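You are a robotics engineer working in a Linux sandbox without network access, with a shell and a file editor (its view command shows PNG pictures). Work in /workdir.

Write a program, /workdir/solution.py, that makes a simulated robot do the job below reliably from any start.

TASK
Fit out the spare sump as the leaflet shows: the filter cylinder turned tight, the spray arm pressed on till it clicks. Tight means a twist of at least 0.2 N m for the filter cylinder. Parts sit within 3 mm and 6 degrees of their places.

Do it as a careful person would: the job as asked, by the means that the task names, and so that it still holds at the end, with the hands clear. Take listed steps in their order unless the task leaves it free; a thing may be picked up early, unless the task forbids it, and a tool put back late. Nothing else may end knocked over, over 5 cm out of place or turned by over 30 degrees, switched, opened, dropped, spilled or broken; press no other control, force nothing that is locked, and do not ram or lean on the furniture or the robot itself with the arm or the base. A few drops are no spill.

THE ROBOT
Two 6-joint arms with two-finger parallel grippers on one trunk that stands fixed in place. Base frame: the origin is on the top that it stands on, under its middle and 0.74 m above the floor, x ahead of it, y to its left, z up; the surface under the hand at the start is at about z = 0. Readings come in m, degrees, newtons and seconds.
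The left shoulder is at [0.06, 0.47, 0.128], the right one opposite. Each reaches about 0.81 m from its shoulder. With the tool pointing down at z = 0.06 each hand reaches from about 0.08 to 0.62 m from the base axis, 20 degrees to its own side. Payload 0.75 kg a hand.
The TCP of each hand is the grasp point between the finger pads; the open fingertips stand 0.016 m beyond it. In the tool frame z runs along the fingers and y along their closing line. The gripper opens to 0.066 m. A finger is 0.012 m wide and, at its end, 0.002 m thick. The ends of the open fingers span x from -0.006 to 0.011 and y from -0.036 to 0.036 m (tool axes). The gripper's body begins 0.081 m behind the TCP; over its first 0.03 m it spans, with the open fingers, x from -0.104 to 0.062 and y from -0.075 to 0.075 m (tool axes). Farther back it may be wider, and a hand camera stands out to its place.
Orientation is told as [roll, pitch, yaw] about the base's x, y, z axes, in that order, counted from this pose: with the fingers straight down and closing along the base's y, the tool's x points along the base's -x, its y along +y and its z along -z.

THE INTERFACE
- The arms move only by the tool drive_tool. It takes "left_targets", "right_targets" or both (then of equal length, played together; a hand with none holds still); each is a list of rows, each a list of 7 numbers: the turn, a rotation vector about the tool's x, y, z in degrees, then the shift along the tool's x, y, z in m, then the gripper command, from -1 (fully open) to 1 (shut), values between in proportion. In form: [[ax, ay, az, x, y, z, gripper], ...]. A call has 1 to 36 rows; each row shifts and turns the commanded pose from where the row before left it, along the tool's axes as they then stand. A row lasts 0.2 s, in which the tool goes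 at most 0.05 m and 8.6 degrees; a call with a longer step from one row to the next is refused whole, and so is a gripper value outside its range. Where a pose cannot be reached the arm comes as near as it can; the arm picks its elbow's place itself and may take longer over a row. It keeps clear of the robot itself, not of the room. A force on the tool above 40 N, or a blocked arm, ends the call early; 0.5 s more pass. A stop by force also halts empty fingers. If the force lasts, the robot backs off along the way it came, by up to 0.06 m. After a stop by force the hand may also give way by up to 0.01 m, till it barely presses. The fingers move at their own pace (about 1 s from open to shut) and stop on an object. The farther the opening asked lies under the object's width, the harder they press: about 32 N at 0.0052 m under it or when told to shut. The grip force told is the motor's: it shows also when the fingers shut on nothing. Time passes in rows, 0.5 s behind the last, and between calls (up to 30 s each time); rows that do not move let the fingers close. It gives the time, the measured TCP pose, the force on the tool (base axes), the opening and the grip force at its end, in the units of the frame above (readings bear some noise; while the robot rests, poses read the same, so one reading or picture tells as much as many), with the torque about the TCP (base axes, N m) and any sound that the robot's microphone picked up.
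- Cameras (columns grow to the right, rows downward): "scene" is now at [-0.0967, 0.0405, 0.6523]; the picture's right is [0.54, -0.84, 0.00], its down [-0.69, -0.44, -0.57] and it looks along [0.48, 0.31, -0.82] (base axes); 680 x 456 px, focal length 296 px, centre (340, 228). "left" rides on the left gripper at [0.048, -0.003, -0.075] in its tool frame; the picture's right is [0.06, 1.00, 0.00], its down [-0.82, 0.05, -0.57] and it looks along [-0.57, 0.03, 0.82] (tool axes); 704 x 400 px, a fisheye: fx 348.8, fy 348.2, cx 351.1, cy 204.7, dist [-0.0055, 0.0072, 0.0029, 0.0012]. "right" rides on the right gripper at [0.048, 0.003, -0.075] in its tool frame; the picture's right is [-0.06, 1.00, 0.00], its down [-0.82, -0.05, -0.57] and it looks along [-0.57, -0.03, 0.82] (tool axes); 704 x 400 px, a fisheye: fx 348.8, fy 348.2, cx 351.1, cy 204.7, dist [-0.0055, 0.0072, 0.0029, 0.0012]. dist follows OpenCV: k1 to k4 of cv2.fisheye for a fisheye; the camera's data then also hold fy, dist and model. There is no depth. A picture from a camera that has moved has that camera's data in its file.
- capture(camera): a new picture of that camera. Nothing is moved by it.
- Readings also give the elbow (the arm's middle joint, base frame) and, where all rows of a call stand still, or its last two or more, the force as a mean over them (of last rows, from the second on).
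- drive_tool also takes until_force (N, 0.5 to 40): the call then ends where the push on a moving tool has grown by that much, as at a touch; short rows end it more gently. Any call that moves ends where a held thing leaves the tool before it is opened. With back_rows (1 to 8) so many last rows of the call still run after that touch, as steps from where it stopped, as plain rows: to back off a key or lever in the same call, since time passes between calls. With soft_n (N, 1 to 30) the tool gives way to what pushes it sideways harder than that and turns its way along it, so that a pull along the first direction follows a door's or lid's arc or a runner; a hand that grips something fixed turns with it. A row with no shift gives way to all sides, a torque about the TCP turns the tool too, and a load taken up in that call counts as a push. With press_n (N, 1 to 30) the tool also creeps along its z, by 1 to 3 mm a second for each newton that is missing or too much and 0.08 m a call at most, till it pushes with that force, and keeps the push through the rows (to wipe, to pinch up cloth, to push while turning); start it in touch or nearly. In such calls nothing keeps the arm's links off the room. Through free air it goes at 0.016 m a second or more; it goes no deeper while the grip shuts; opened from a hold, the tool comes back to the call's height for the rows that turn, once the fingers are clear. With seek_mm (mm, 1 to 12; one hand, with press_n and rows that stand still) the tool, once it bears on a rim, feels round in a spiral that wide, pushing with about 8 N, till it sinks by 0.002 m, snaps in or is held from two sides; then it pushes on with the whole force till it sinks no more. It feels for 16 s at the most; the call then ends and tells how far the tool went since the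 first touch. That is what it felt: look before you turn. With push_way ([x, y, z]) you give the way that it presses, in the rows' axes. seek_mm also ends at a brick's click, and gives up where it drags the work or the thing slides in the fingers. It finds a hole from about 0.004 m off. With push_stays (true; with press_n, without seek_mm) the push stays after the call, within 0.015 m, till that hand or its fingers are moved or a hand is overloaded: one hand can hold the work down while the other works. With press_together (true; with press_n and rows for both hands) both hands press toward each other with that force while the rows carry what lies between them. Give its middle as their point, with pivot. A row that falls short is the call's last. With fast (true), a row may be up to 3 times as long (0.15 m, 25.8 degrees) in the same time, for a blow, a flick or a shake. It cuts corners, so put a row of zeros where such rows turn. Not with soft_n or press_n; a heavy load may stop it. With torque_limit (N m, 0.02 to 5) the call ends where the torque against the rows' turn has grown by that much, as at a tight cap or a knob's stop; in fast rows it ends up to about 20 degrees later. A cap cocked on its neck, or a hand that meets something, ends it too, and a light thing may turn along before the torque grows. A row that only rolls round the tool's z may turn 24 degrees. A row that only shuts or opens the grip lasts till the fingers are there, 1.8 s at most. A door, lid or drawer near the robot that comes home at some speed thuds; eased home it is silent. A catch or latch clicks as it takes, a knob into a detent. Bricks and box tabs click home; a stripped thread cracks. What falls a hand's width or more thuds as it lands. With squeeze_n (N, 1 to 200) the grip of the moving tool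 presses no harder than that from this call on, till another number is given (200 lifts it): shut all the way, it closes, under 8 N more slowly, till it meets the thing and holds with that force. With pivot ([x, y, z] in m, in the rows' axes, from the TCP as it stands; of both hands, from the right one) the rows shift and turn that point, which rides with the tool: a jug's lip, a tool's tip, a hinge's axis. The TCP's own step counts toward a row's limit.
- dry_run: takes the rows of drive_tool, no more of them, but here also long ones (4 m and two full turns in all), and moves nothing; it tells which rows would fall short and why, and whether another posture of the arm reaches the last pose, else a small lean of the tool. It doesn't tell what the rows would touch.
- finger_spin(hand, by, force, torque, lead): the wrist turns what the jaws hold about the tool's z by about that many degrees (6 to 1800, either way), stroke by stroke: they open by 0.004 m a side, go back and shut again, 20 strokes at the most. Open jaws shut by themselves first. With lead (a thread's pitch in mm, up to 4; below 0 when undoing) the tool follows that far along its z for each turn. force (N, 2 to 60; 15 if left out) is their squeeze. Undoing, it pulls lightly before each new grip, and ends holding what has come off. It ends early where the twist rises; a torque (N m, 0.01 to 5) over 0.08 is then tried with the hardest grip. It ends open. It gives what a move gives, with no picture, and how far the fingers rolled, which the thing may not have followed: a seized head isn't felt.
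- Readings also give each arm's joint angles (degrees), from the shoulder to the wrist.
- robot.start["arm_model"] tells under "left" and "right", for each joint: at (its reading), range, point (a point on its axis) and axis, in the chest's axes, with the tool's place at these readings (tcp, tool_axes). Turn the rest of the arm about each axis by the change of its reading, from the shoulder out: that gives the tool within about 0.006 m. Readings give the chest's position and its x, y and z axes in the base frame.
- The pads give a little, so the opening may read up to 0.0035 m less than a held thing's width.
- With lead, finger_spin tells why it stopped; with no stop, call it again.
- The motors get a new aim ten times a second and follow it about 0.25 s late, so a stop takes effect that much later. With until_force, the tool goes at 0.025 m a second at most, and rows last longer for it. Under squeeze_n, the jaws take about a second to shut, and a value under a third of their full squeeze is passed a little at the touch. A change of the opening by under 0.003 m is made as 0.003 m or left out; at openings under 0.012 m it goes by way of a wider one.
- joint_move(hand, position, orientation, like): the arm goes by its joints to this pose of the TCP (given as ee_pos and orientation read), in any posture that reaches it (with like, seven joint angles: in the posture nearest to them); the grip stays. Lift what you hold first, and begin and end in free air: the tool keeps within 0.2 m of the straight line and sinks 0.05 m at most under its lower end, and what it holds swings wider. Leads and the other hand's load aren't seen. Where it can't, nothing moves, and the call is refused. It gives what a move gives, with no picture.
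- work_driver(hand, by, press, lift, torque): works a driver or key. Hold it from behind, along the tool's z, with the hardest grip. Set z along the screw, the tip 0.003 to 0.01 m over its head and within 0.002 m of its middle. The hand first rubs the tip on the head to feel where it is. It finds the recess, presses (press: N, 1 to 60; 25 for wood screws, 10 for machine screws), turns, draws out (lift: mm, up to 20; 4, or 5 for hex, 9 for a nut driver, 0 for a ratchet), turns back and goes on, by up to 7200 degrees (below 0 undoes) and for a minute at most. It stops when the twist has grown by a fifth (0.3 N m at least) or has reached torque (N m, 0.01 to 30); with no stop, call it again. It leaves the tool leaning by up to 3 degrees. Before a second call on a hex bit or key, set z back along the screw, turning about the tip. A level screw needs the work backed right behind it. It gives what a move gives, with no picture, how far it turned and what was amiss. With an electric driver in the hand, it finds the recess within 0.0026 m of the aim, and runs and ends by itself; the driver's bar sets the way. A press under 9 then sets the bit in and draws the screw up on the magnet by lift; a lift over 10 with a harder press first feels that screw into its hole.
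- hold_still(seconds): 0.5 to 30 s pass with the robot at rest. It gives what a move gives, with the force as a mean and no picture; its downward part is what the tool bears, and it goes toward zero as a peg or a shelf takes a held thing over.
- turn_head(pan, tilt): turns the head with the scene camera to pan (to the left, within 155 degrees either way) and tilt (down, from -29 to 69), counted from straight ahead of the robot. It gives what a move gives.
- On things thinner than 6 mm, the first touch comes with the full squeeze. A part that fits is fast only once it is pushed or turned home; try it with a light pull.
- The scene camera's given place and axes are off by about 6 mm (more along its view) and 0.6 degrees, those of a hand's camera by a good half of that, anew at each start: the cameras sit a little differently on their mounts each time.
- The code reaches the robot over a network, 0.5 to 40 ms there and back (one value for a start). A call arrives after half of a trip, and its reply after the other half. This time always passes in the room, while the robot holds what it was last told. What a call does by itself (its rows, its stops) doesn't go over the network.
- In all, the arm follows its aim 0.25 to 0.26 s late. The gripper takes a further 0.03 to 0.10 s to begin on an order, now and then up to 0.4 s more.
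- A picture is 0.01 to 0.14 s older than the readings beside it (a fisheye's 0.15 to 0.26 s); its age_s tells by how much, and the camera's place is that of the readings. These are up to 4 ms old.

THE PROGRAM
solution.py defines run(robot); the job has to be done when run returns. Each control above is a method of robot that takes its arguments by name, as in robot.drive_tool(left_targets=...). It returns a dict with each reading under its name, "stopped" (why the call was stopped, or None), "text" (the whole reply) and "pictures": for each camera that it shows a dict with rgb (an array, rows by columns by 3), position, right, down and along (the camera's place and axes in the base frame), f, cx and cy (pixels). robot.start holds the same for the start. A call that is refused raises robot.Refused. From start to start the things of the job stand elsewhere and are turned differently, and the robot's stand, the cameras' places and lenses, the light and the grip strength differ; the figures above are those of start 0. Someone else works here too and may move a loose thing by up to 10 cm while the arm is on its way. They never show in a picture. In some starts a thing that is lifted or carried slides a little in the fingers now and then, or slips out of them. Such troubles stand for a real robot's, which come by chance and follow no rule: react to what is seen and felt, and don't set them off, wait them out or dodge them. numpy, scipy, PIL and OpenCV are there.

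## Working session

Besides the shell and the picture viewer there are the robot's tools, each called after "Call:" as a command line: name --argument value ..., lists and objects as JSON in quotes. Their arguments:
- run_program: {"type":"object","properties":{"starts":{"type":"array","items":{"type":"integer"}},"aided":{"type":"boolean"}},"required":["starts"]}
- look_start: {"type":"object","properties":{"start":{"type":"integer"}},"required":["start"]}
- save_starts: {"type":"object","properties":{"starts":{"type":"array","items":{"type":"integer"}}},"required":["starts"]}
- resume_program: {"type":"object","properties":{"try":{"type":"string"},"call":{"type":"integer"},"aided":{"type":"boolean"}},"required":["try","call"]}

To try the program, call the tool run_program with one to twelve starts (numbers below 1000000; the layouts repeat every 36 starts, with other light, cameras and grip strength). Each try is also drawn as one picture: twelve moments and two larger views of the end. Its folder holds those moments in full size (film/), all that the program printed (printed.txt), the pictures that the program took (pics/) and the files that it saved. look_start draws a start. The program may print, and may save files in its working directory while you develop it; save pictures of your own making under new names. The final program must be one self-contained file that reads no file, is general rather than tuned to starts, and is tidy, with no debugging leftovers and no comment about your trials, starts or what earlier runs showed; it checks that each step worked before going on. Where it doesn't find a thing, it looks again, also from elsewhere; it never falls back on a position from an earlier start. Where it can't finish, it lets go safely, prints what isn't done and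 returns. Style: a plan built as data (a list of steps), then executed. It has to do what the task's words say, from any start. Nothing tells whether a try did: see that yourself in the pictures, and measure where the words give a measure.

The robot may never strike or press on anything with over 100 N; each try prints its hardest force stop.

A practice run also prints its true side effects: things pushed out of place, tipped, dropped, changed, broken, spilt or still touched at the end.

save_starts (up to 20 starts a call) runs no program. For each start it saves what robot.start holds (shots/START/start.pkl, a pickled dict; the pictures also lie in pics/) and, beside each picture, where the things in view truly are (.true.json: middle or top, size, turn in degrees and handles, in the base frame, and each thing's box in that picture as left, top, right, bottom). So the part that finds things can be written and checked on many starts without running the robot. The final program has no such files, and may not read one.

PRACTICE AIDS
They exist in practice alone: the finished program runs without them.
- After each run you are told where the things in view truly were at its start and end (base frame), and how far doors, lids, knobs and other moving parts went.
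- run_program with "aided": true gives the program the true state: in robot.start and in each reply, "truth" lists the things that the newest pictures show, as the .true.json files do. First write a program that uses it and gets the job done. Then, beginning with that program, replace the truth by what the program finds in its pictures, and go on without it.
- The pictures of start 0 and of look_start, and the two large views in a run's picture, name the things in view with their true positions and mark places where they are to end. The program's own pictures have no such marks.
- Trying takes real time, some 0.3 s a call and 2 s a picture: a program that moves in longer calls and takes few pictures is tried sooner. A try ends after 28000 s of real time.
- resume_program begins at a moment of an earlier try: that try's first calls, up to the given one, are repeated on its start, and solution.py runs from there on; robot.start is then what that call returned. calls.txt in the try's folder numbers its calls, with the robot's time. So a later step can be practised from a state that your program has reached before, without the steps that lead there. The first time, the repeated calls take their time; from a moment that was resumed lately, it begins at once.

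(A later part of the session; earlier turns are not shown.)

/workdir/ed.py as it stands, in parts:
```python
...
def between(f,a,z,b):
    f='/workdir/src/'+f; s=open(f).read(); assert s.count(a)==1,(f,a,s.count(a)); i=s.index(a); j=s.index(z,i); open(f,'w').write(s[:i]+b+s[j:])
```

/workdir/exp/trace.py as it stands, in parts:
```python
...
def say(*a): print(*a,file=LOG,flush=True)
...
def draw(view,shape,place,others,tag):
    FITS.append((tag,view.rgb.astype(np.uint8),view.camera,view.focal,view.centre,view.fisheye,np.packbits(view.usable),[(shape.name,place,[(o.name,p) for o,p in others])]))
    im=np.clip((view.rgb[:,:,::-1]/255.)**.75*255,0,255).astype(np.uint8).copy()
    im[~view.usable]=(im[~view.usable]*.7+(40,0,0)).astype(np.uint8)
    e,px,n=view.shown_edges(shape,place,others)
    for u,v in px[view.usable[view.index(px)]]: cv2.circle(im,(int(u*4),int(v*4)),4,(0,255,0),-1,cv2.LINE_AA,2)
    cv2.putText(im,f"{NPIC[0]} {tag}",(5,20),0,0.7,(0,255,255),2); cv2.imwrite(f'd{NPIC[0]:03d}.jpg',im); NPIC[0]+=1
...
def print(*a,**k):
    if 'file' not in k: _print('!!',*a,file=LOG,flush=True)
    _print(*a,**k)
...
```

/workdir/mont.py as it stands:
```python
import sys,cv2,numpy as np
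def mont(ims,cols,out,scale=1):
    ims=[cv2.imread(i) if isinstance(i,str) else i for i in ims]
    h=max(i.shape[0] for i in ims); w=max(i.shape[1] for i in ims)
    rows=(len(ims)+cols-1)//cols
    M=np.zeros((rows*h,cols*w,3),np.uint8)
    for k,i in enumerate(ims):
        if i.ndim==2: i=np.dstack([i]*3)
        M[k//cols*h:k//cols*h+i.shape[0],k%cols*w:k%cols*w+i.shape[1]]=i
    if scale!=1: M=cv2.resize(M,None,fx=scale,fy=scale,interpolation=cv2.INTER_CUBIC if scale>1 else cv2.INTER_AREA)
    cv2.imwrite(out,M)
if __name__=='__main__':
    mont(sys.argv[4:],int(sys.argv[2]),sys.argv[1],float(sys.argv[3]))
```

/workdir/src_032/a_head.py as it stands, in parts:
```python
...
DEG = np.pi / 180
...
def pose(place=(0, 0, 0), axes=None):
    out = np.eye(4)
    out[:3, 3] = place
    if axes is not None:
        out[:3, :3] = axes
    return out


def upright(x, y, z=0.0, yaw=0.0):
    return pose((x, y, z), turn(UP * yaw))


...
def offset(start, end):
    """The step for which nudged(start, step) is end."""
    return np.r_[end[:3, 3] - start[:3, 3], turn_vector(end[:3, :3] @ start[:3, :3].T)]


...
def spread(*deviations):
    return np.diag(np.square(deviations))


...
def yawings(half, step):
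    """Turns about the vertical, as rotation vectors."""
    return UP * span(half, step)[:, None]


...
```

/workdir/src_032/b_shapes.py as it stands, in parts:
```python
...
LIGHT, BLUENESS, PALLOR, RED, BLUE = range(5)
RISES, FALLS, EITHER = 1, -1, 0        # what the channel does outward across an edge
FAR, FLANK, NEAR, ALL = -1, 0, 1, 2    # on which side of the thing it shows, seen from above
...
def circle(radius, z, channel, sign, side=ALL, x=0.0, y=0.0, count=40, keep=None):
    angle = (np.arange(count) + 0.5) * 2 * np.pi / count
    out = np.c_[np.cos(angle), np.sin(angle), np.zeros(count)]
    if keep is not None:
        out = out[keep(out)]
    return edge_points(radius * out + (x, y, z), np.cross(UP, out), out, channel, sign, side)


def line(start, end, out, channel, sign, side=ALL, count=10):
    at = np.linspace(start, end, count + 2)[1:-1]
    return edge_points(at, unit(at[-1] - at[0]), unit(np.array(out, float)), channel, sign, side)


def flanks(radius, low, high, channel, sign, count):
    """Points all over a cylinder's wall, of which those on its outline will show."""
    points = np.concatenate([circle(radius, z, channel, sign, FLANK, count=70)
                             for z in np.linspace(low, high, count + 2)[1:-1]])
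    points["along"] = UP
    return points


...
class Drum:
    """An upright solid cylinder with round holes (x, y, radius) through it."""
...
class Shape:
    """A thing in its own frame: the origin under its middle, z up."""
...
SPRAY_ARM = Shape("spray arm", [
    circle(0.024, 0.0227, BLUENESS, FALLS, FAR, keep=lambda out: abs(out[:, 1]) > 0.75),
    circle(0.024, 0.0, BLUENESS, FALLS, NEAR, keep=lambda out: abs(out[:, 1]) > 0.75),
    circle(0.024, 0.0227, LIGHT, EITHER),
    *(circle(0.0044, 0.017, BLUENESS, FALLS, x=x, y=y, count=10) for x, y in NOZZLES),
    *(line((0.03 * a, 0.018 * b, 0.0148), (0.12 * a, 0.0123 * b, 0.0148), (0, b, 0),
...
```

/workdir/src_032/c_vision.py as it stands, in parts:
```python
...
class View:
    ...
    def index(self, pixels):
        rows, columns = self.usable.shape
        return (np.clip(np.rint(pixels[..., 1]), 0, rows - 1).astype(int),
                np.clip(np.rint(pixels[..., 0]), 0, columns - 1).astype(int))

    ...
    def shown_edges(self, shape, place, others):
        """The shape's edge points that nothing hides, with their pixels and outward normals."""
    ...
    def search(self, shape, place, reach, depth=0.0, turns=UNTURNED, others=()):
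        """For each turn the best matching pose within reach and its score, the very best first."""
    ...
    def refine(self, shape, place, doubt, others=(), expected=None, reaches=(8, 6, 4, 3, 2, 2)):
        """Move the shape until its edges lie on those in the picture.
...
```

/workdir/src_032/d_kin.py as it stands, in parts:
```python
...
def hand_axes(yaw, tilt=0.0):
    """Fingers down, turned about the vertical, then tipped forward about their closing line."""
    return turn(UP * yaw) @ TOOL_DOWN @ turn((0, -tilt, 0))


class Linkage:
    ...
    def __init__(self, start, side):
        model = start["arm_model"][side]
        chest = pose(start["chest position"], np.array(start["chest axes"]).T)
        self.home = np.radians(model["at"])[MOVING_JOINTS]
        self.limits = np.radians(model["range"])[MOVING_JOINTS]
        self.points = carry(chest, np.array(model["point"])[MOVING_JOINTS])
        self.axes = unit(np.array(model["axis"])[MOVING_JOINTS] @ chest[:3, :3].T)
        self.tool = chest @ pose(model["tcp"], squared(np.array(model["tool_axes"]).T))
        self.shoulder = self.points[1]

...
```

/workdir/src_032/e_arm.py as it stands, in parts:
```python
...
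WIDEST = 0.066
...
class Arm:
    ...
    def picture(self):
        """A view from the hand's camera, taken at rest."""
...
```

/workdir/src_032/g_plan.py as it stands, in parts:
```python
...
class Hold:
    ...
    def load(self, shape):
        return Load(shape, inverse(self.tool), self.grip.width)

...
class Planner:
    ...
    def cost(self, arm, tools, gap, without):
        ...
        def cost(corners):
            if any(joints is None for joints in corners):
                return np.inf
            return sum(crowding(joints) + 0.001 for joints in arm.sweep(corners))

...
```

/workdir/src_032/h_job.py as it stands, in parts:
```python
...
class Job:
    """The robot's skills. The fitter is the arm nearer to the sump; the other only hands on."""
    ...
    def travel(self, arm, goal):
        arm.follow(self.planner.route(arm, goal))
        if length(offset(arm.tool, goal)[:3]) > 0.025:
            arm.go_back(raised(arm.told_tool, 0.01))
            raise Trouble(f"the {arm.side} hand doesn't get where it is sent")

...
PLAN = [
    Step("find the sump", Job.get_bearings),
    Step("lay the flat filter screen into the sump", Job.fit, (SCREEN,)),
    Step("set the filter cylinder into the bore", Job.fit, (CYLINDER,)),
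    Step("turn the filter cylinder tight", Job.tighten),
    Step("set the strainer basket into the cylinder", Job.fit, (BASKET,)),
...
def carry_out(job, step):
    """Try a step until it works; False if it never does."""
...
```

```bash
cd /workdir && cat exp/drop2.py exp/drop3.py; cat mk.py; cat exp/trace.py | head -70; grep -h "LANDED spray" runs/*/log.txt | cut -c1-200
```

```text
# practice: only fetch each part, let it go on the way to the sump, fetch it again
def juggle(job,shape):
    COUNT.setdefault(shape,0)
    while True:
        job.fetch(shape)
        arm,part=job.fitter,PARTS[shape]
        if COUNT[shape]>=TIMES[shape]:
            job.put_down(arm); say('RECOVERED',shape.name); return
        COUNT[shape]+=1; DROPPED.discard(shape)
        seat=part.seat@upright(0,0,0,job.planner.seating(arm,arm.load)[0])
        job.travel(arm,raised(arm.sump@seat,part.clear+0.025-seat[2,3])@inverse(arm.load.place))
        DROPPED.add(shape); job.put_down(arm)
COUNT={}; TIMES={BASKET:3,SPRAY_ARM:3,RING:2}; DROPPED.update(PARTS); ATTEMPTS=9
def _run(robot):
    job=Job(robot); carry_out(job,PLAN[0])
    for sh in TIMES:
        if not carry_out(job,Step('juggle',juggle,(sh,))): say('GAVE UP',sh.name); job.recover()
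_c=Planner.choose_hold; SAME=[0]
TIMES={SPRAY_ARM:0,RING:4,BASKET:2}
# usage: python3 mk.py [last module letter] [experiment file]  -> solution.py
import sys,glob
last=sys.argv[1] if len(sys.argv)>1 else 'z'
t=''.join(open(f).read().rstrip('\n')+'\n\n\n' for f in sorted(glob.glob(f'/workdir/src/[a-{last}]*.py'))).rstrip('\n')+'\n'
for f in sys.argv[2:]: t+='\n\n'+open(f).read()
open('/workdir/solution.py','w').write(t)
import pickle, traceback, time, functools
np.set_printoptions(linewidth=200,suppress=True)
LOG=open('log.txt','w'); FITS=[]; NPIC=[0]; CALLS=[0]; TRUTH={}
def say(*a): print(*a,file=LOG,flush=True)
U=np.array([1e3,1e3,1e3,57.3,57.3,57.3])
def fmt(t): return 'None' if t is None else f"{(t[:3,3]*1e3).round(1)} z{(np.degrees(t[:2,2])).round(1)} yaw{np.degrees(yaw_of(t)):.1f}"
class Rec:
    def __init__(s,robot): s.r=robot; s.start=robot.start; s.Refused=robot.Refused; s.k=0
    def __getattr__(s,name):
        def call(**k):
            r=getattr(s.r,name)(**k); CALLS[0]+=1
            for t in r.get('truth') or []:
                if isinstance(t,dict) and 'name' in t: TRUTH[t['name'].replace('short ','')]=(CALLS[0],t['centre'],t['yaw'],t['tilt'])
            extra=[l for l in r['text'].split('\n') if l and not l.startswith(('left_','right_','chest','head pan','t:','right joints','left joints','stops so far','stopped in'))]
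            if name=='drive_tool' and (extra or r['stopped']): say(f'  #{CALLS[0]}',r['stopped'],extra)
            if name=='capture' and k['camera']=='scene': s.k+=1; pickle.dump(r['pictures']['scene'],open(f'scene{s.k}.pkl','wb'))
            return r
        return call
def draw(view,shape,place,others,tag):
    FITS.append((tag,view.rgb.astype(np.uint8),view.camera,view.focal,view.centre,view.fisheye,np.packbits(view.usable),[(shape.name,place,[(o.name,p) for o,p in others])]))
    im=np.clip((view.rgb[:,:,::-1]/255.)**.75*255,0,255).astype(np.uint8).copy()
    im[~view.usable]=(im[~view.usable]*.7+(40,0,0)).astype(np.uint8)
    e,px,n=view.shown_edges(shape,place,others)
    for u,v in px[view.usable[view.index(px)]]: cv2.circle(im,(int(u*4),int(v*4)),4,(0,255,0),-1,cv2.LINE_AA,2)
    cv2.putText(im,f"{NPIC[0]} {tag}",(5,20),0,0.7,(0,255,255),2); cv2.imwrite(f'd{NPIC[0]:03d}.jpg',im); NPIC[0]+=1
def wrap(cls,name,after=None,before=None):
    f=getattr(cls,name)
    @functools.wraps(f)
    def g(*a,**k):
        c=before(*a,**k) if before else None
        r=f(*a,**k)
        if after: after(r,c,*a,**k)
        return r
    setattr(cls,name,g)
    for s in PLAN:
        if s.skill is f: s.skill=g
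def tr(sh):
    t=TRUTH.get(sh.name); return '' if t is None or t[0]<CALLS[0]-1 else f' T{t[1:]}'
PEND=[]; CONF=[False]
wrap(View,'confirm',None,lambda *a: CONF.__setitem__(0,True))
def _refine(r,c,v,shape,place,doubt,others=(),expected=None,**k): PEND.append((r,v,shape,place,doubt,others,expected,v.camera.copy()))
def flush(*a,**k):
    if not PEND: return
    conf=CONF[0]; CONF[0]=False
    r,v,shape,place,doubt,others,expected,cam=max(PEND,key=lambda x:x[0].count*((1.15 if x is PEND[0] else x[0].support>.65) if conf else 1)); PEND.clear()
    if shape.name!='fingers': draw(v,shape,r.pose,others,f'{shape.name} {r.support:.2f}'); FITS[-1]+=((expected,doubt),)
    if shape.name!='fingers' or r.support<.8: say(f'    d{NPIC[0]-1} #{CALLS[0]} {shape.name[-8:]} {r.support:.2f} n{r.count}',(offset(place if expected is None else expected,r.pose)*U).round(1),tr(shape))
wrap(View,'refine',_refine)
wrap(Arm,'learn',None,flush)
for n in ('locate','measure_load','find_mount'): wrap(Arm,n,flush)
wrap(Job,'inspect',flush)
wrap(Arm,'learn',lambda r,c,a,*x,**k: say('      ->',fmt(r),'slack',np.degrees(a.slack).round(1)))
wrap(Arm,'measure_load',lambda r,c,a,*x: say('    load slide',None if r is None else (offset(a.load.place,r)*U).round(1),'gap',a.gap))
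ZS=[]
def _low0(a,*x,**k): ZS.clear(); return a.tool[2,3]
wrap(Arm,'move',lambda r,c,a,*x,**k: ZS.append(f'{a.tool[2,3]*1e3:.0f}:{a.force[2]:.0f}'))
wrap(Arm,'lower',lambda r,c,a,line,floor,*x,**k: say(f'   #{CALLS[0]} lower {c*1e3:.0f}>{floor*1e3:.0f}',r,' '.join(ZS[-5:]),'F',a.force,'off',(offset(line,a.tool)*U).round(1)[:2],'' if a.load is None else f'foot {(a.tool@a.load.place)[2,3]*1e3:.1f}',tr(a.load.shape) if a.load else ''),_low0)
wrap(Arm,'settle',lambda r,c,a,t,*x: say(f'   #{CALLS[0]} settle({CALLS[0]-c})',(offset(t,a.tool)*U).round(1)),lambda *a:CALLS[0])
wrap(Arm,'set_opening',lambda r,c,a,o: say(f'   #{CALLS[0]} open',o,a.gap,'F',a.force,a.torque,fmt(a.tool)))
def _hold(r,c,p,sh,*a):
    h=r[0]; T=p.bench.places[sh]@h.tool; say(f' #{CALLS[0]} HOLD {sh.name} {h.arm.side} direct={r[1]} w{h.grip.width} z{h.grip.middle[2]} yaw{np.degrees(wrapped(np.arctan2(T[1,1],T[0,1])-np.pi/2)):.0f} tilt{-np.degrees(np.arcsin(T[2,0])):.0f} cost{h.cost:.1f} at',fmt(p.bench.places[sh]))
wrap(Planner,'choose_hold',_hold)
wrap(Planner,'free_spot',lambda r,*a: say(' SPOT',fmt(r)))
wrap(Planner,'stroke',lambda r,*a: say(' STROKE',np.degrees(r).round()))
wrap(Planner,'route',lambda r,c,p,a,g: say(f'  #{CALLS[0]} route {a.side} n{len(r)} to',(g[:3,3]*1e3).round(),'worst %.1f'%max(p.bench.crowding(a,j,max(a.gap,a.opening),a.load and a.load.shape,a.load) for j in r)))
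wrap(Bench,'update',lambda r,c,b,s: say(f' #{CALLS[0]} SURVEY',[(sh.name.split()[-1][:4],*(p[:2,3]*1e3).round().astype(int).tolist(),int(np.degrees(yaw_of(p)))) for sh,p in b.things()]))
wrap(Job,'inspect',lambda r,c,j,sh: say('  INSPECT',sh.name,fmt(r)))
wrap(Job,'travel',lambda r,c,j,a,g: say('     arrived',(offset(g,a.tool)*U).round(1),'F',a.force))
def _drive(r,c,a,steps,**o):
    if VERBOSE[0] or o: say(f'    #{CALLS[0]} drive {len(steps)}',fmt(a.tool),'F',a.force,a.torque)
LANDED spray arm (417, [0.369, 0.102, 0.025], -4.0, 90) now 417 found None
LANDED spray arm (459, [0.292, -0.262, 0.013], 9.0, 0) now 459 found [ 303.7 -272.     0. ] z[0. 0.] yaw9.0
LANDED spray arm (182, [0.228, -0.213, 0.013], 1.0, 0) now 182 found [ 224.9 -208.     0. ] z[0. 0.] yaw1.0
LANDED spray arm (207, [0.225, -0.222, 0.013], -8.0, 0) now 207 found [ 224.9 -220.     0. ] z[0. 0.] yaw173.0
LANDED spray arm (232, [0.227, -0.22, 0.013], -4.0, 0) now 232 found [ 224. -216.    0.] z[0. 0.] yaw176.0
LANDED spray arm (159, [0.274, -0.303, 0.013], -10.0, 0) now 159 found [ 273.3 -300.     0. ] z[0. 0.] yaw170.0
LANDED spray arm (182, [0.275, -0.304, 0.013], -9.0, 0) now 182 found [ 272.  -298.7    0. ] z[0. 0.] yaw170.0
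LANDED spray arm (205, [0.289, -0.255, 0.013], -15.0, 0) now 205 found [ 289.3 -249.3    0. ] z[0. 0.] yaw164.0
LANDED spray arm (158, [0.298, -0.229, 0.013], -9.0, 0) now 158 found [ 296. -236.    0.] z[0. 0.] yaw171.0
LANDED spray arm (183, [0.299, -0.229, 0.013], -12.0, 0) now 183 found [ 296. -236.    0.] z[0. 0.] yaw168.0
LANDED spray arm (206, [0.301, -0.236, 0.013], -23.0, 0) now 206 found [ 300. -244.    0.] z[0. 0.] yaw157.0
LANDED spray arm (252, [0.386, 0.052, 0.013], 43.0, 180) now 252 found None
LANDED spray arm (328, [0.367, 0.09, 0.013], -16.0, 179) now 328 found None
LANDED spray arm (211, [0.195, -0.062, 0.02], -35.0, 17) now 211 found [195. -43.   0.] z[0. 0.] yaw145.0
LANDED spray arm (242, [0.188, -0.03, 0.021], -42.0, 5) now 242 found [184. -24.   0.] z[0. 0.] yaw139.0
LANDED spray arm (265, [0.162, -0.033, 0.013], -76.0, 0) now 265 found [150.9 -34.9   0. ] z[0. 0.] yaw104.0
```

```bash
cd /workdir && cat exp/turn2.py | head -40; sed -n 70,200p exp/trace.py; grep -H -E "LANDED spray.*(90|180|179)\) now" runs/*/log.txt | cut -c1-160; cat core.py fitsio.py sd.py ed.py; cat exp/rec.py | head -30
```

```text
import sys
def run(robot):
    side=min(('left','right'),key=lambda s:robot.start[s+'_ee_pos'][2])
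    def drive(rows,**k):
        r=robot.drive_tool(**{side+'_targets':rows},**k)
        ex=[l for l in r['text'].split('\n') if 'heard' in l]
        return r,f"{r[side+'_orientation'][2]:.1f}/z{r[side+'_ee_pos'][2]*1e3:.1f}/T{r[side+'_torque'][2]:.2f}/F{r[side+'_ft_force'][2]:.0f}/g{r[side+'_finger_gap']*1e3:.1f}{ex or ''}"
    def truth(tag):
        robot.hold_still(seconds=.5)
        r=robot.capture(camera=side)
        print(tag,[(t['centre'],t['yaw'],t['tilt'],t['foot_top_z']) for t in r['truth'] if 'cyl' in t['name']])
    truth('begin')
    drive([[0,0,0,0,0,-0.002,-1]]+[[0,0,0,0,0,0,-1]]*2)
    print(drive([[0,0,0,0,0,0,1]]*3)[1])
    out=[]
    for i in range(25):
        r,t=drive([[0,0,2,0,0,0.00003,1]]); out.append(t)
        if r[side+'_torque'][2]>1.3: break
    print(' '.join(out)); truth('pushed')
    out=[]
    for i in range(9):
        r,t=drive([[0,0,-5,0,0,-0.00007,1]]*2); out.append(t)
    print(' '.join(out)); truth('back')
    out=[]
    for i in range(30):
        r,t=drive([[0,0,4,0,0,0.00006,1]]); out.append(t)
        if r[side+'_torque'][2]>1.3: break
    print(' '.join(out)); truth('again')
    if VERBOSE[0] or o: say(f'    #{CALLS[0]} drive {len(steps)}',fmt(a.tool),'F',a.force,a.torque)
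VERBOSE=[False]; wrap(Arm,'drive',_drive)
wrap(Job,'twist',lambda r,c,j,m: say('  TWIST',None if r is None else round(r/DEG),'of',round(m/DEG),'z',round(j.fitter.tool[2,3]*1e3,1)))
for n in ('twist','press_home'): wrap(Job,n,lambda *a: VERBOSE.__setitem__(0,False),lambda *a: VERBOSE.__setitem__(0,True))
for n in ('get_bearings','fit','tighten','press_home','put_down','set_in','recover','take'):
    wrap(Job,n,None,lambda j,*a,n=n: say(f'== #{CALLS[0]} {time.process_time():.0f}s {n}',*[x.name for x in a if isinstance(x,Shape)]))
_print=print
def print(*a,**k):
    if 'file' not in k: _print('!!',*a,file=LOG,flush=True)
    _print(*a,**k)
_run=run
def run(robot):
    try: _run(Rec(robot))
    except Exception: say(traceback.format_exc()); raise
    finally: pickle.dump(FITS,open('fits.pkl','wb'))
runs/028_start0/log.txt:LANDED spray arm (417, [0.369, 0.102, 0.025], -4.0, 90) now 417 found None
runs/029_start20/log.txt:LANDED spray arm (252, [0.386, 0.052, 0.013], 43.0, 180) now 252 found None
runs/029_start5/log.txt:LANDED spray arm (328, [0.367, 0.09, 0.013], -16.0, 179) now 328 found None
import glob,pickle
exec(''.join(open(f).read() for f in sorted(glob.glob('/workdir/src/[a-y]*.py'))))
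from core import *
SH={s.name:s for s in (SUMP,SCREEN,CYLINDER,BASKET,RING,SPRAY_ARM,LEAFLET)}
def load(run):
    out=[]
    for tag,rgb,cam,f,c,fe,us,items,*rest in pickle.load(open(sorted(glob.glob(f'runs/{run}*'),key=len)[0]+'/fits.pkl','rb')):
        v=View(dict(rgb=rgb,right=cam[:3,0],down=cam[:3,1],along=cam[:3,2],position=cam[:3,3],f=f[0],fy=f[1],cx=c[0]+.5,cy=c[1]+.5,dist=fe,model='fisheye' if fe is not None else None))
        v.usable=np.unpackbits(us)[:v.usable.size].reshape(v.usable.shape).astype(bool)
        out.append((tag,v,[(SH[n],p,[(SH.get(o,LEAFLET),q) for o,q in ot]) for n,p,ot in items]))
    return out
import sys,glob
from mont import mont
d=sorted(glob.glob(f'runs/{sys.argv[1]}*'))[0]
import os
fs=[f'{d}/d{i:03d}.jpg' for i in eval(sys.argv[2])]
mont([f for f in fs if os.path.exists(f)],int(sys.argv[3]),'v/a.png',float(sys.argv[4]))
def sub(f,a,b):
    f='/workdir/src/'+f; s=open(f).read(); assert s.count(a)==1,(f,a,s.count(a)); open(f,'w').write(s.replace(a,b))
def between(f,a,z,b):
    f='/workdir/src/'+f; s=open(f).read(); assert s.count(a)==1,(f,a,s.count(a)); i=s.index(a); j=s.index(z,i); open(f,'w').write(s[:i]+b+s[j:])
import pickle
np.set_printoptions(linewidth=200,suppress=True)
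class Rec:
    def __init__(s,robot): s.r=robot; s.start=robot.start; s.Refused=robot.Refused; s.log=[]; s.f=open('log.txt','w'); s.n=0; s.truth={}; s.see(robot.start)
    def see(s,r):
        for t in r.get('truth') or []:
            if isinstance(t,dict) and 'name' in t: s.truth[t['name']]=t
    def __getattr__(s,name):
        def call(**k):
            r=getattr(s.r,name)(**k); s.n+=1; s.see(r); s.log.append((name,k,r)); 
            o={a:b for a,b in k.items() if not a.endswith('targets')}
            extra=[l for l in r['text'].split('\n') if not l.startswith(('left_','right_','chest','head pan','t:','right joints','left joints','stops so far','stopped in'))]
            if name not in('capture','hold_still') and (o or extra): s.say(f'#{s.n}',name,o,r['stopped'],extra)
            return r
        return call
    def say(s,*a): print(*a,file=s.f,flush=True)
    def dump(s): pickle.dump((s.start,s.log),open('log.pkl','wb')); pickle.dump(FITS,open('fits.pkl','wb'))
U=np.array([1e3,1e3,1e3,57.3,57.3,57.3])
def fmt(t): return f"{(t[:3,3]*1e3).round(1)} z{(np.degrees(t[:2,2])).round(1)} yaw{np.degrees(yaw_of(t)):.1f}"
DRAW=[]; FITS=[]
def draw(view,items,tag):
    FITS.append((tag,view.rgb.astype(np.uint8),view.camera,view.focal,view.centre,view.fisheye,np.packbits(view.usable),[(sh.name,pl,[(o.name,p) for o,p in ot]) for sh,pl,ot in items]))
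    im=np.clip((view.rgb[:,:,::-1]/255.)**.75*255,0,255).astype(np.uint8).copy()
    im[~view.usable]=(im[~view.usable]*.7+(40,0,0)).astype(np.uint8)
    for k,(sh,pl,ot) in enumerate(items):
        e,px,n=view.shown_edges(sh,pl,ot)
        for u,v in px[view.usable[view.index(px)]]: cv2.circle(im,(int(u*4),int(v*4)),4,[(0,255,0),(0,0,255),(255,0,255)][k%3],-1,cv2.LINE_AA,2)
    cv2.putText(im,f"{len(DRAW)} {tag}",(5,20),0,0.7,(0,255,255),2); cv2.imwrite(f'd{len(DRAW):03d}.jpg',im); DRAW.append(tag)
```

```bash
cd /workdir && python3 - <<'E'
import pickle,numpy as np
s=pickle.load(open('shots/0/start.pkl','rb')); s2=pickle.load(open('shots/5/start.pkl','rb'))
m={k:{a:np.asarray(b).tolist() for a,b in v.items()} for k,v in s['arm_model'].items() if isinstance(v,dict)}
print(list(s['arm_model']), m['left']['at'], s2['arm_model']['left']['at'])
open('exp/resumed.py','w').write('MODEL='+repr(m)+'''
_init=Job.__init__
def _resumed(job,robot):
    if 'arm_model' not in robot.start: say('no arm model at resume'); robot.start['arm_model']=MODEL
    _init(job,robot)
Job.__init__=_resumed
''')
E
cat > exp/look_arm.py <<'E'
def _run(robot):
    job=Job(robot); carry_out(job,PLAN[0]); arm=job.fitter
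    n,c,yaw,tilt=TRUTH['spray arm']; say('TRUTH',TRUTH['spray arm'])
    k=0; out=[]
    for h,tl in ((0.13,0),(0.08,0),(0.08,90),(0.08,180),(0.13,-90),(0.055,0)):
        tool=pose((c[0],c[1],h),hand_axes((yaw+tl)*DEG))
        cst=job.planner.cost(arm,[tool],WIDEST,None); say('cost',h,tl,cst)
        if cst>6: continue
        job.travel(arm,tool); v=arm.picture()
        draw(v,SPRAY_ARM,upright(c[0],c[1],0,yaw*DEG),[],f'{h} {tl}')
E
python3 mk.py z exp/trace.py exp/resumed.py exp/look_arm.py; sed -n 248,254p runs/029_start20/calls.txt; sed -n 324,330p runs/029_start5/calls.txt; sed -n 412,418p runs/028_start0/calls.txt
```

```text
['left', 'right'] [30.93, -8.89, 0.01, 90.71, 0.0, 99.29, 30.75] [36.18, -7.87, 0.01, 74.48, -0.05, 114.46, 35.99]
248 642.7 s drive_tool
249 644.2 s drive_tool
250 645.3 s turn_head
251 646.3 s hold_still
252 646.3 s capture
253 677.6 s turn_head
254 678.7 s hold_still
324 538.9 s drive_tool
325 540.2 s drive_tool
326 541.2 s turn_head
327 542.2 s hold_still
328 542.2 s capture
329 558.4 s turn_head
330 559.4 s hold_still
412 634.6 s drive_tool
413 642.4 s drive_tool
414 643.8 s drive_tool
415 644.8 s turn_head
416 645.9 s hold_still
417 645.9 s capture
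418 650.2 s turn_head
```

Call:
resume_program --try "034_start367" --call 298 --aided true

```text
start 367: the program ran to its end; ended at 631 s after 38 calls; force stops 0; side effects: none; picture: runs/035_start367/film.png
truly, at the start (base frame, m): flat filter screen middle [0.349, 0.429, 0.011], turned 158.0 degrees; bearing ring middle [0.425, -0.003, 0.006], turned -114.0 degrees; strainer basket middle [0.15, -0.009, 0.028], turned -154.0 degrees; short spray arm middle [0.313, 0.076, 0.013], turned 2.0 degrees; filter cylinder middle [0.334, -0.019, 0.034], turned -95.0 degrees; thumb nut middle [0.26, -0.359, 0.124], turned -90.0 degrees; pump housing middle [0.246, -0.305, 0.111], turned -90.0 degrees; new impeller middle [0.26, -0.305, 0.099], turned -90.0 degrees; thumb nut middle [0.26, -0.251, 0.124], turned -90.0 degrees; scaled impeller middle [0.245, -0.45, 0.012], turned -70.0 degrees; leaflet middle [0.611, 0.252, 0.133], turned -89.0 degrees; leaflet middle [0.514, -0.305, 0.133], turned -90.0 degrees; green handwheel middle [0.32, 0.622, 0.008], turned -56.0 degrees; blue handwheel middle [0.406, 0.622, 0.008], turned -90.0 degrees; red handwheel middle [0.492, 0.622, 0.008], turned -73.0 degrees
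truly, at the end (base frame, m): flat filter screen middle [0.32, 0.235, 0.083], turned -90.0 degrees; bearing ring middle [0.32, 0.275, 0.122], turned -24.0 degrees; strainer basket middle [0.32, 0.196, 0.083], turned 90.0 degrees; short spray arm middle [0.317, 0.07, 0.025], turned 0.0 degrees; filter cylinder middle [0.32, 0.195, 0.058], turned -64.0 degrees; scrap tray middle [0.26, -0.137, 0.013], turned -92.0 degrees; thumb nut middle [0.26, -0.359, 0.124], turned -90.0 degrees; scaled impeller middle [0.245, -0.45, 0.012], turned -70.0 degrees; pump housing middle [0.246, -0.305, 0.111], turned -90.0 degrees; thumb nut middle [0.26, -0.251, 0.124], turned -90.0 degrees; leaflet middle [0.611, 0.252, 0.133], turned -89.0 degrees; leaflet middle [0.514, -0.305, 0.133], turned -90.0 degrees
```

Call:
resume_program --try "029_start20" --call 251 --aided true

```text
start 20: the program ran to its end; ended at 731 s after 28 calls; force stops 1, the hardest at 58 N; side effects: none; picture: runs/036_start20/film.png
truly, at the start (base frame, m): flat filter screen middle [0.385, 0.46, 0.011], turned -78.0 degrees; bearing ring middle [0.157, 0.038, 0.006], turned -113.0 degrees; strainer basket middle [0.448, -0.029, 0.028], turned -149.0 degrees; short spray arm middle [0.36, 0.077, 0.013], turned -1.0 degrees; filter cylinder middle [0.361, -0.089, 0.034], turned -89.0 degrees; thumb nut middle [0.26, -0.359, 0.124], turned -90.0 degrees; pump housing middle [0.246, -0.305, 0.111], turned -90.0 degrees; new impeller middle [0.26, -0.305, 0.099], turned -90.0 degrees; thumb nut middle [0.26, -0.251, 0.124], turned -90.0 degrees; leaflet middle [0.616, 0.225, 0.133], turned -89.0 degrees; scaled impeller middle [0.245, -0.45, 0.012], turned -70.0 degrees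; leaflet middle [0.514, -0.305, 0.133], turned -90.0 degrees; blue handwheel middle [0.406, 0.622, 0.008], turned -90.0 degrees; green handwheel middle [0.32, 0.622, 0.008], turned -56.0 degrees; red handwheel middle [0.492, 0.622, 0.008], turned -73.0 degrees
truly, at the end (base frame, m): flat filter screen middle [0.385, 0.46, 0.011], turned -78.0 degrees; bearing ring middle [0.155, 0.038, 0.006], turned -114.0 degrees; strainer basket middle [-0.029, 0.206, 0.025], turned -81.0 degrees; short spray arm middle [0.386, 0.052, 0.013], turned 43.0 degrees; filter cylinder middle [0.362, -0.095, 0.034], turned -89.0 degrees; scrap tray middle [0.26, -0.137, 0.013], turned -92.0 degrees; thumb nut middle [0.26, -0.359, 0.124], turned -90.0 degrees; leaflet middle [0.616, 0.225, 0.133], turned -89.0 degrees; scaled impeller middle [0.245, -0.45, 0.012], turned -70.0 degrees; pump housing middle [0.246, -0.305, 0.111], turned -90.0 degrees; thumb nut middle [0.26, -0.251, 0.124], turned -90.0 degrees; leaflet middle [0.514, -0.305, 0.133], turned -90.0 degrees
```

```bash
cd /workdir && grep -E "SURVEY|TRUTH|cost|!!|Error|model|stop|force" runs/035_start367/log.txt runs/036_start20/log.txt | cut -c1-260; tail -8 runs/036_start20/log.txt | cut -c1-200; ls runs/035_start367/d* runs/036_start20/d*; python3 - <<'E'
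from mont import mont
import glob
mont(sorted(glob.glob('runs/035_start367/pics/*left.png'))[-4:]+sorted(glob.glob('runs/036_start20/pics/*left.png'))[-2:],2,'v/a.png',1.0)
E
```

```text
runs/035_start367/log.txt: #3 SURVEY [('leaf', 501, 243, 0), ('leaf', 398, -302, 0), ('sump', 309, 229, -90), ('cyli', 397, 12, -178), ('bask', 402, 584, -150), ('ring', 272, 248, 70)]
runs/035_start367/log.txt:TRUTH (12, [0.317, 0.07, 0.025], 0.0, 90)
runs/035_start367/log.txt:cost 0.13 0 0.009712014467212995
runs/035_start367/log.txt:cost 0.08 0 0.6198702277878945
runs/035_start367/log.txt:cost 0.08 90 1.0791797906981242
runs/035_start367/log.txt:cost 0.08 180 0.17944636518906074
runs/035_start367/log.txt:cost 0.13 -90 1.0425318101939591
runs/035_start367/log.txt:cost 0.055 0 1.6601880956728636
runs/036_start20/log.txt: #3 SURVEY [('leaf', 406, -310, 2), ('leaf', 508, 215, 0), ('sump', 313, 221, -90), ('scre', 376, 444, -78), ('cyli', 357, -100, 0), ('bask', 399, 572, -158), ('ring', 154, 29, 0)]
runs/036_start20/log.txt:TRUTH (12, [0.386, 0.052, 0.013], 43.0, 180)
runs/036_start20/log.txt:cost 0.13 0 0.033770252976914134
runs/036_start20/log.txt:cost 0.08 0 0.07129082657023762
runs/036_start20/log.txt:cost 0.08 90 inf
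runs/036_start20/log.txt:cost 0.08 180 0.07204909602258361
runs/036_start20/log.txt:cost 0.13 -90 0.054641566155716664
runs/036_start20/log.txt:cost 0.055 0 0.11749403919501496
  #18 route left n41 to [386.  52.  80.] worst 0.1
     arrived [ 1.4 -1.   4.  -0.2 -0.2 -0.3] F [ 0.7 -0.5  1.5]
cost 0.13 -90 0.054641566155716664
  #22 route left n20 to [386.  52. 130.] worst 0.1
     arrived [ 0.5  0.6 -0.8 -0.3 -0.   0.2] F [ 5.3 -7.2  0.7]
cost 0.055 0 0.11749403919501496
  #25 route left n24 to [386.  52.  55.] worst 0.1
     arrived [-1.1  1.7  1.3  0.3  0.3  0.3] F [-0.7 -0.6  1.5]
runs/035_start367/d000.jpg
runs/035_start367/d001.jpg
runs/035_start367/d002.jpg
runs/035_start367/d003.jpg
runs/035_start367/d004.jpg
runs/035_start367/d005.jpg
runs/035_start367/d006.jpg
runs/035_start367/d007.jpg
runs/035_start367/d008.jpg
runs/036_start20/d000.jpg
runs/036_start20/d001.jpg
runs/036_start20/d002.jpg
runs/036_start20/d003.jpg
runs/036_start20/d004.jpg
runs/036_start20/d005.jpg
runs/036_start20/d006.jpg
runs/036_start20/d007.jpg
```

View /workdir/v/a.png

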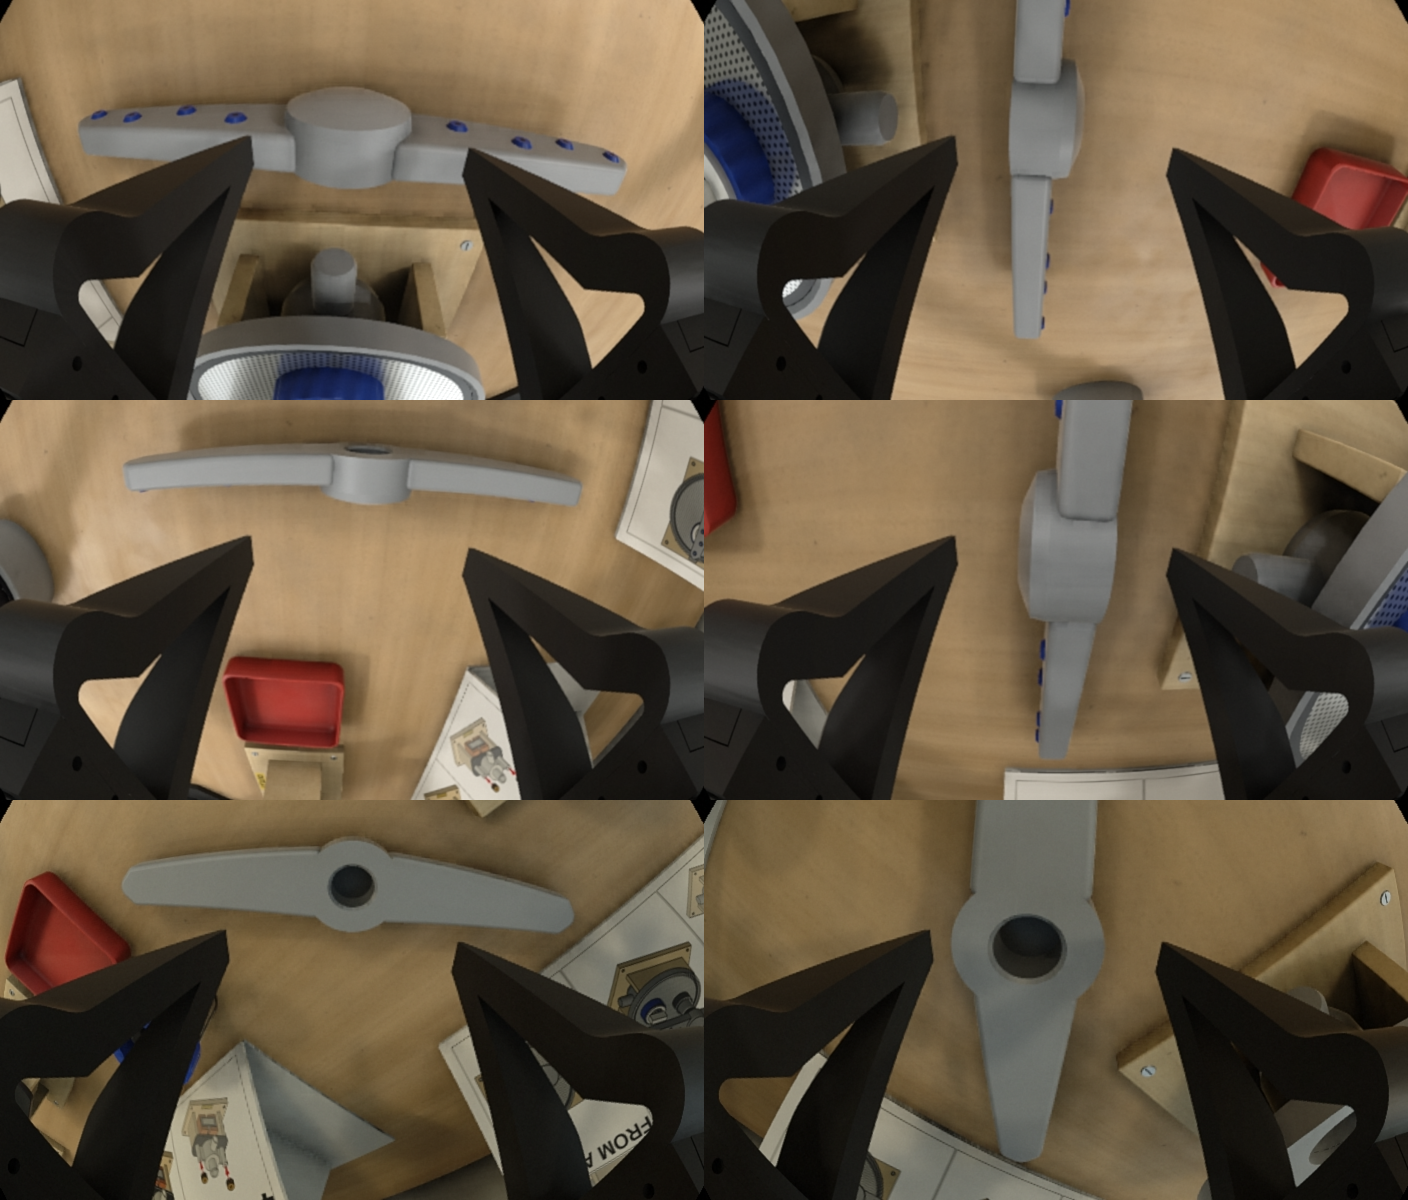

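```bash
cd /workdir && python3 - <<'E'
from ed import *
between('b_shapes.py','SPRAY_ARM = Shape("spray arm", [','LEAFLET = Shape(','''HUB_FLANKS = [circle(0.024, z, BLUENESS, FALLS, side, keep=lambda out: abs(out[:, 1]) > 0.75)
              for z, side in ((0.0227, FAR), (0.0, NEAR))]
BLADE_TOPS, BLADE_BOTTOMS = (
    [line((0.03 * a, 0.018 * b, z), (0.12 * a, 0.0123 * b, z), (0, b, 0), BLUENESS, FALLS, side,
          count=12) for a in (1, -1) for b in (1, -1)] for z, side in ((0.0148, FAR), (0.0, NEAR)))
NOZZLES = [circle(0.0044, 0.017, BLUENESS, FALLS, x=way * x, y=way * y, count=10) for way in (1, -1)
           for x, y in ((0.045, 0.004), (0.072, -0.004), (0.098, 0.003), (0.124, -0.002))]

SPRAY_ARM = Shape("spray arm", [
    *HUB_FLANKS, circle(0.024, 0.0227, LIGHT, EITHER), *NOZZLES, *BLADE_TOPS,
], [
    Drum(0.024, 0.0, 0.0227),
    Drum(0.012, 0.0227, 0.026),
    *(Drum(0.0195 - 0.06 * abs(x), 0.0, 0.015, x=x) for x in np.linspace(-0.124, 0.124, 18)),
], np.pi, leans=(90 * DEG, 180 * DEG), safe_lean=55 * DEG, toppled_edges=[
    *HUB_FLANKS, *BLADE_TOPS, *BLADE_BOTTOMS,
    *(line((x, -0.005, z), (x, 0.005, z), (x, 0, 0), BLUENESS, FALLS, side, count=4)
      for x in (0.135, -0.135) for z, side in ((0.0148, FAR), (0.0, NEAR))),
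    flanks(0.024, 0.0, 0.0227, BLUENESS, FALLS, count=6),
    circle(0.0118, 0.0, LIGHT, RISES),
])

''')
between('b_shapes.py','NOZZLES = [(way * x, way * y) for way in (1, -1)','\nSUMP = Shape','')
E
cat > t54.py <<'E'
from fitsio import *
np.set_printoptions(suppress=True,linewidth=200)
ims=[]
for run,rest in (('035_start367',1),('036_start20',2)):
    for tag,v,items in load(run)[3:]:
        sh,p,_=items[0]
        best=None
        for s in (90,-90):
            g=p@upright(0,0,0,s*DEG)@sh.rests[rest]
            st,sc=v.search(sh,g,0.012,0.006,yawings(3*DEG,DEG))[0]
            f=v.refine(sh,st,spread(*[0.005]*3,*[2*DEG]*3))
            if best is None or f.count>best[0].count: best=(f,sc,s,g)
            print(run,tag,s,'score %.2f support %.2f n%d'%(sc,f.support,f.count),(offset(g,f.pose)*[1e3,1e3,1e3,57,57,57]).round(1))
        f=best[0]
        im=np.clip((v.rgb[:,:,::-1]/255.)**.75*255,0,255).astype(np.uint8).copy()
        e,px,n=v.shown_edges(sh,f.pose,[])
        for u,w in px[v.usable[v.index(px)]]: cv2.circle(im,(int(u*4),int(w*4)),4,(0,255,0),-1,cv2.LINE_AA,2)
        ims.append(im)
sel=[ims[i] for i in (0,1,2,4,5,6,9,10)]
cv2.imwrite('v/a.png',np.vstack([np.hstack(sel[i:i+2]) for i in range(0,8,2)]))
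s=pickle.load(open('shots/0/start.pkl','rb')); print(s['arm_model']['left']['range'])
E
OMP_NUM_THREADS=1 timeout 300 python3 t54.py 2>&1 | cut -c1-200 | tail -30
```

```text
035_start367 0.13 0 90 score 0.47 support 0.33 n26 [-5.7  8.1  4.4  0.8 -0.   3.3]
035_start367 0.13 0 -90 score 0.70 support 0.70 n39 [ 3.6  5.6 -0.6  0.6  0.1 -1.1]
035_start367 0.08 0 90 score 0.52 support 0.40 n32 [-2.4  8.7  2.9  2.   0.   2.6]
035_start367 0.08 0 -90 score 0.62 support 0.61 n31 [ 6.4  5.9 -3.  -0.5 -0.  -1.7]
035_start367 0.08 90 90 score 0.30 support 0.42 n42 [-2.9 14.4  1.4  3.9 -0.  -1.2]
035_start367 0.08 90 -90 score 0.63 support 0.78 n45 [ 2.5  2.   7.3  0.7  0.5 -0.9]
035_start367 0.08 180 90 score 0.44 support 0.34 n19 [-3.9  9.5  3.1  1.9  0.3 -3.2]
035_start367 0.08 180 -90 score 0.67 support 0.63 n33 [ 0.4  4.9  1.  -0.1  0.1  0. ]
035_start367 0.13 -90 90 score 0.50 support 0.55 n41 [  7.   12.9 -12.2   2.7   0.4   0.9]
035_start367 0.13 -90 -90 score 0.70 support 0.60 n71 [ 2.2  4.6 -1.6  0.1  0.   0.5]
035_start367 0.055 0 90 score 0.50 support 0.43 n22 [-0.4  8.6  1.   1.2  0.1  2.9]
035_start367 0.055 0 -90 score 0.61 support 0.67 n37 [ 3.3  4.   2.6 -1.1  0.  -1.5]
036_start20 0.13 0 90 score 0.84 support 0.63 n63 [ 4.6  0.2 -0.3 -0.6 -0.9 -0.9]
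036_start20 0.13 0 -90 score 0.84 support 0.63 n63 [ 4.6  0.2 -0.3 -0.6 -0.9 -0.9]
036_start20 0.08 0 90 score 0.87 support 0.63 n64 [ 4.8  0.4 -1.2 -0.6 -0.7 -0.9]
036_start20 0.08 0 -90 score 0.87 support 0.63 n64 [ 4.8  0.4 -1.2 -0.6 -0.7 -0.9]
036_start20 0.08 180 90 score 0.87 support 0.54 n50 [ 6.   1.2 -1.   0.4  1.6 -1. ]
036_start20 0.08 180 -90 score 0.87 support 0.54 n50 [ 6.   1.2 -1.   0.4  1.6 -1. ]
036_start20 0.13 -90 90 score 0.92 support 0.71 n82 [ 6.2  0.2 -3.9  0.2  0.7 -0.9]
036_start20 0.13 -90 -90 score 0.92 support 0.71 n82 [ 6.2  0.2 -3.9  0.2  0.7 -0.9]
036_start20 0.055 0 90 score 0.81 support 0.64 n63 [ 4.9  0.2 -1.1 -0.4  0.1 -1. ]
036_start20 0.055 0 -90 score 0.81 support 0.64 n63 [ 4.9  0.2 -1.1 -0.4  0.1 -1. ]
[[-175.0, 175.0], [-104.0, 70.0], [0.0, 0.0], [2.0, 178.0], [-175.0, 175.0], [-105.0, 126.0], [-175.0, 175.0]]
```

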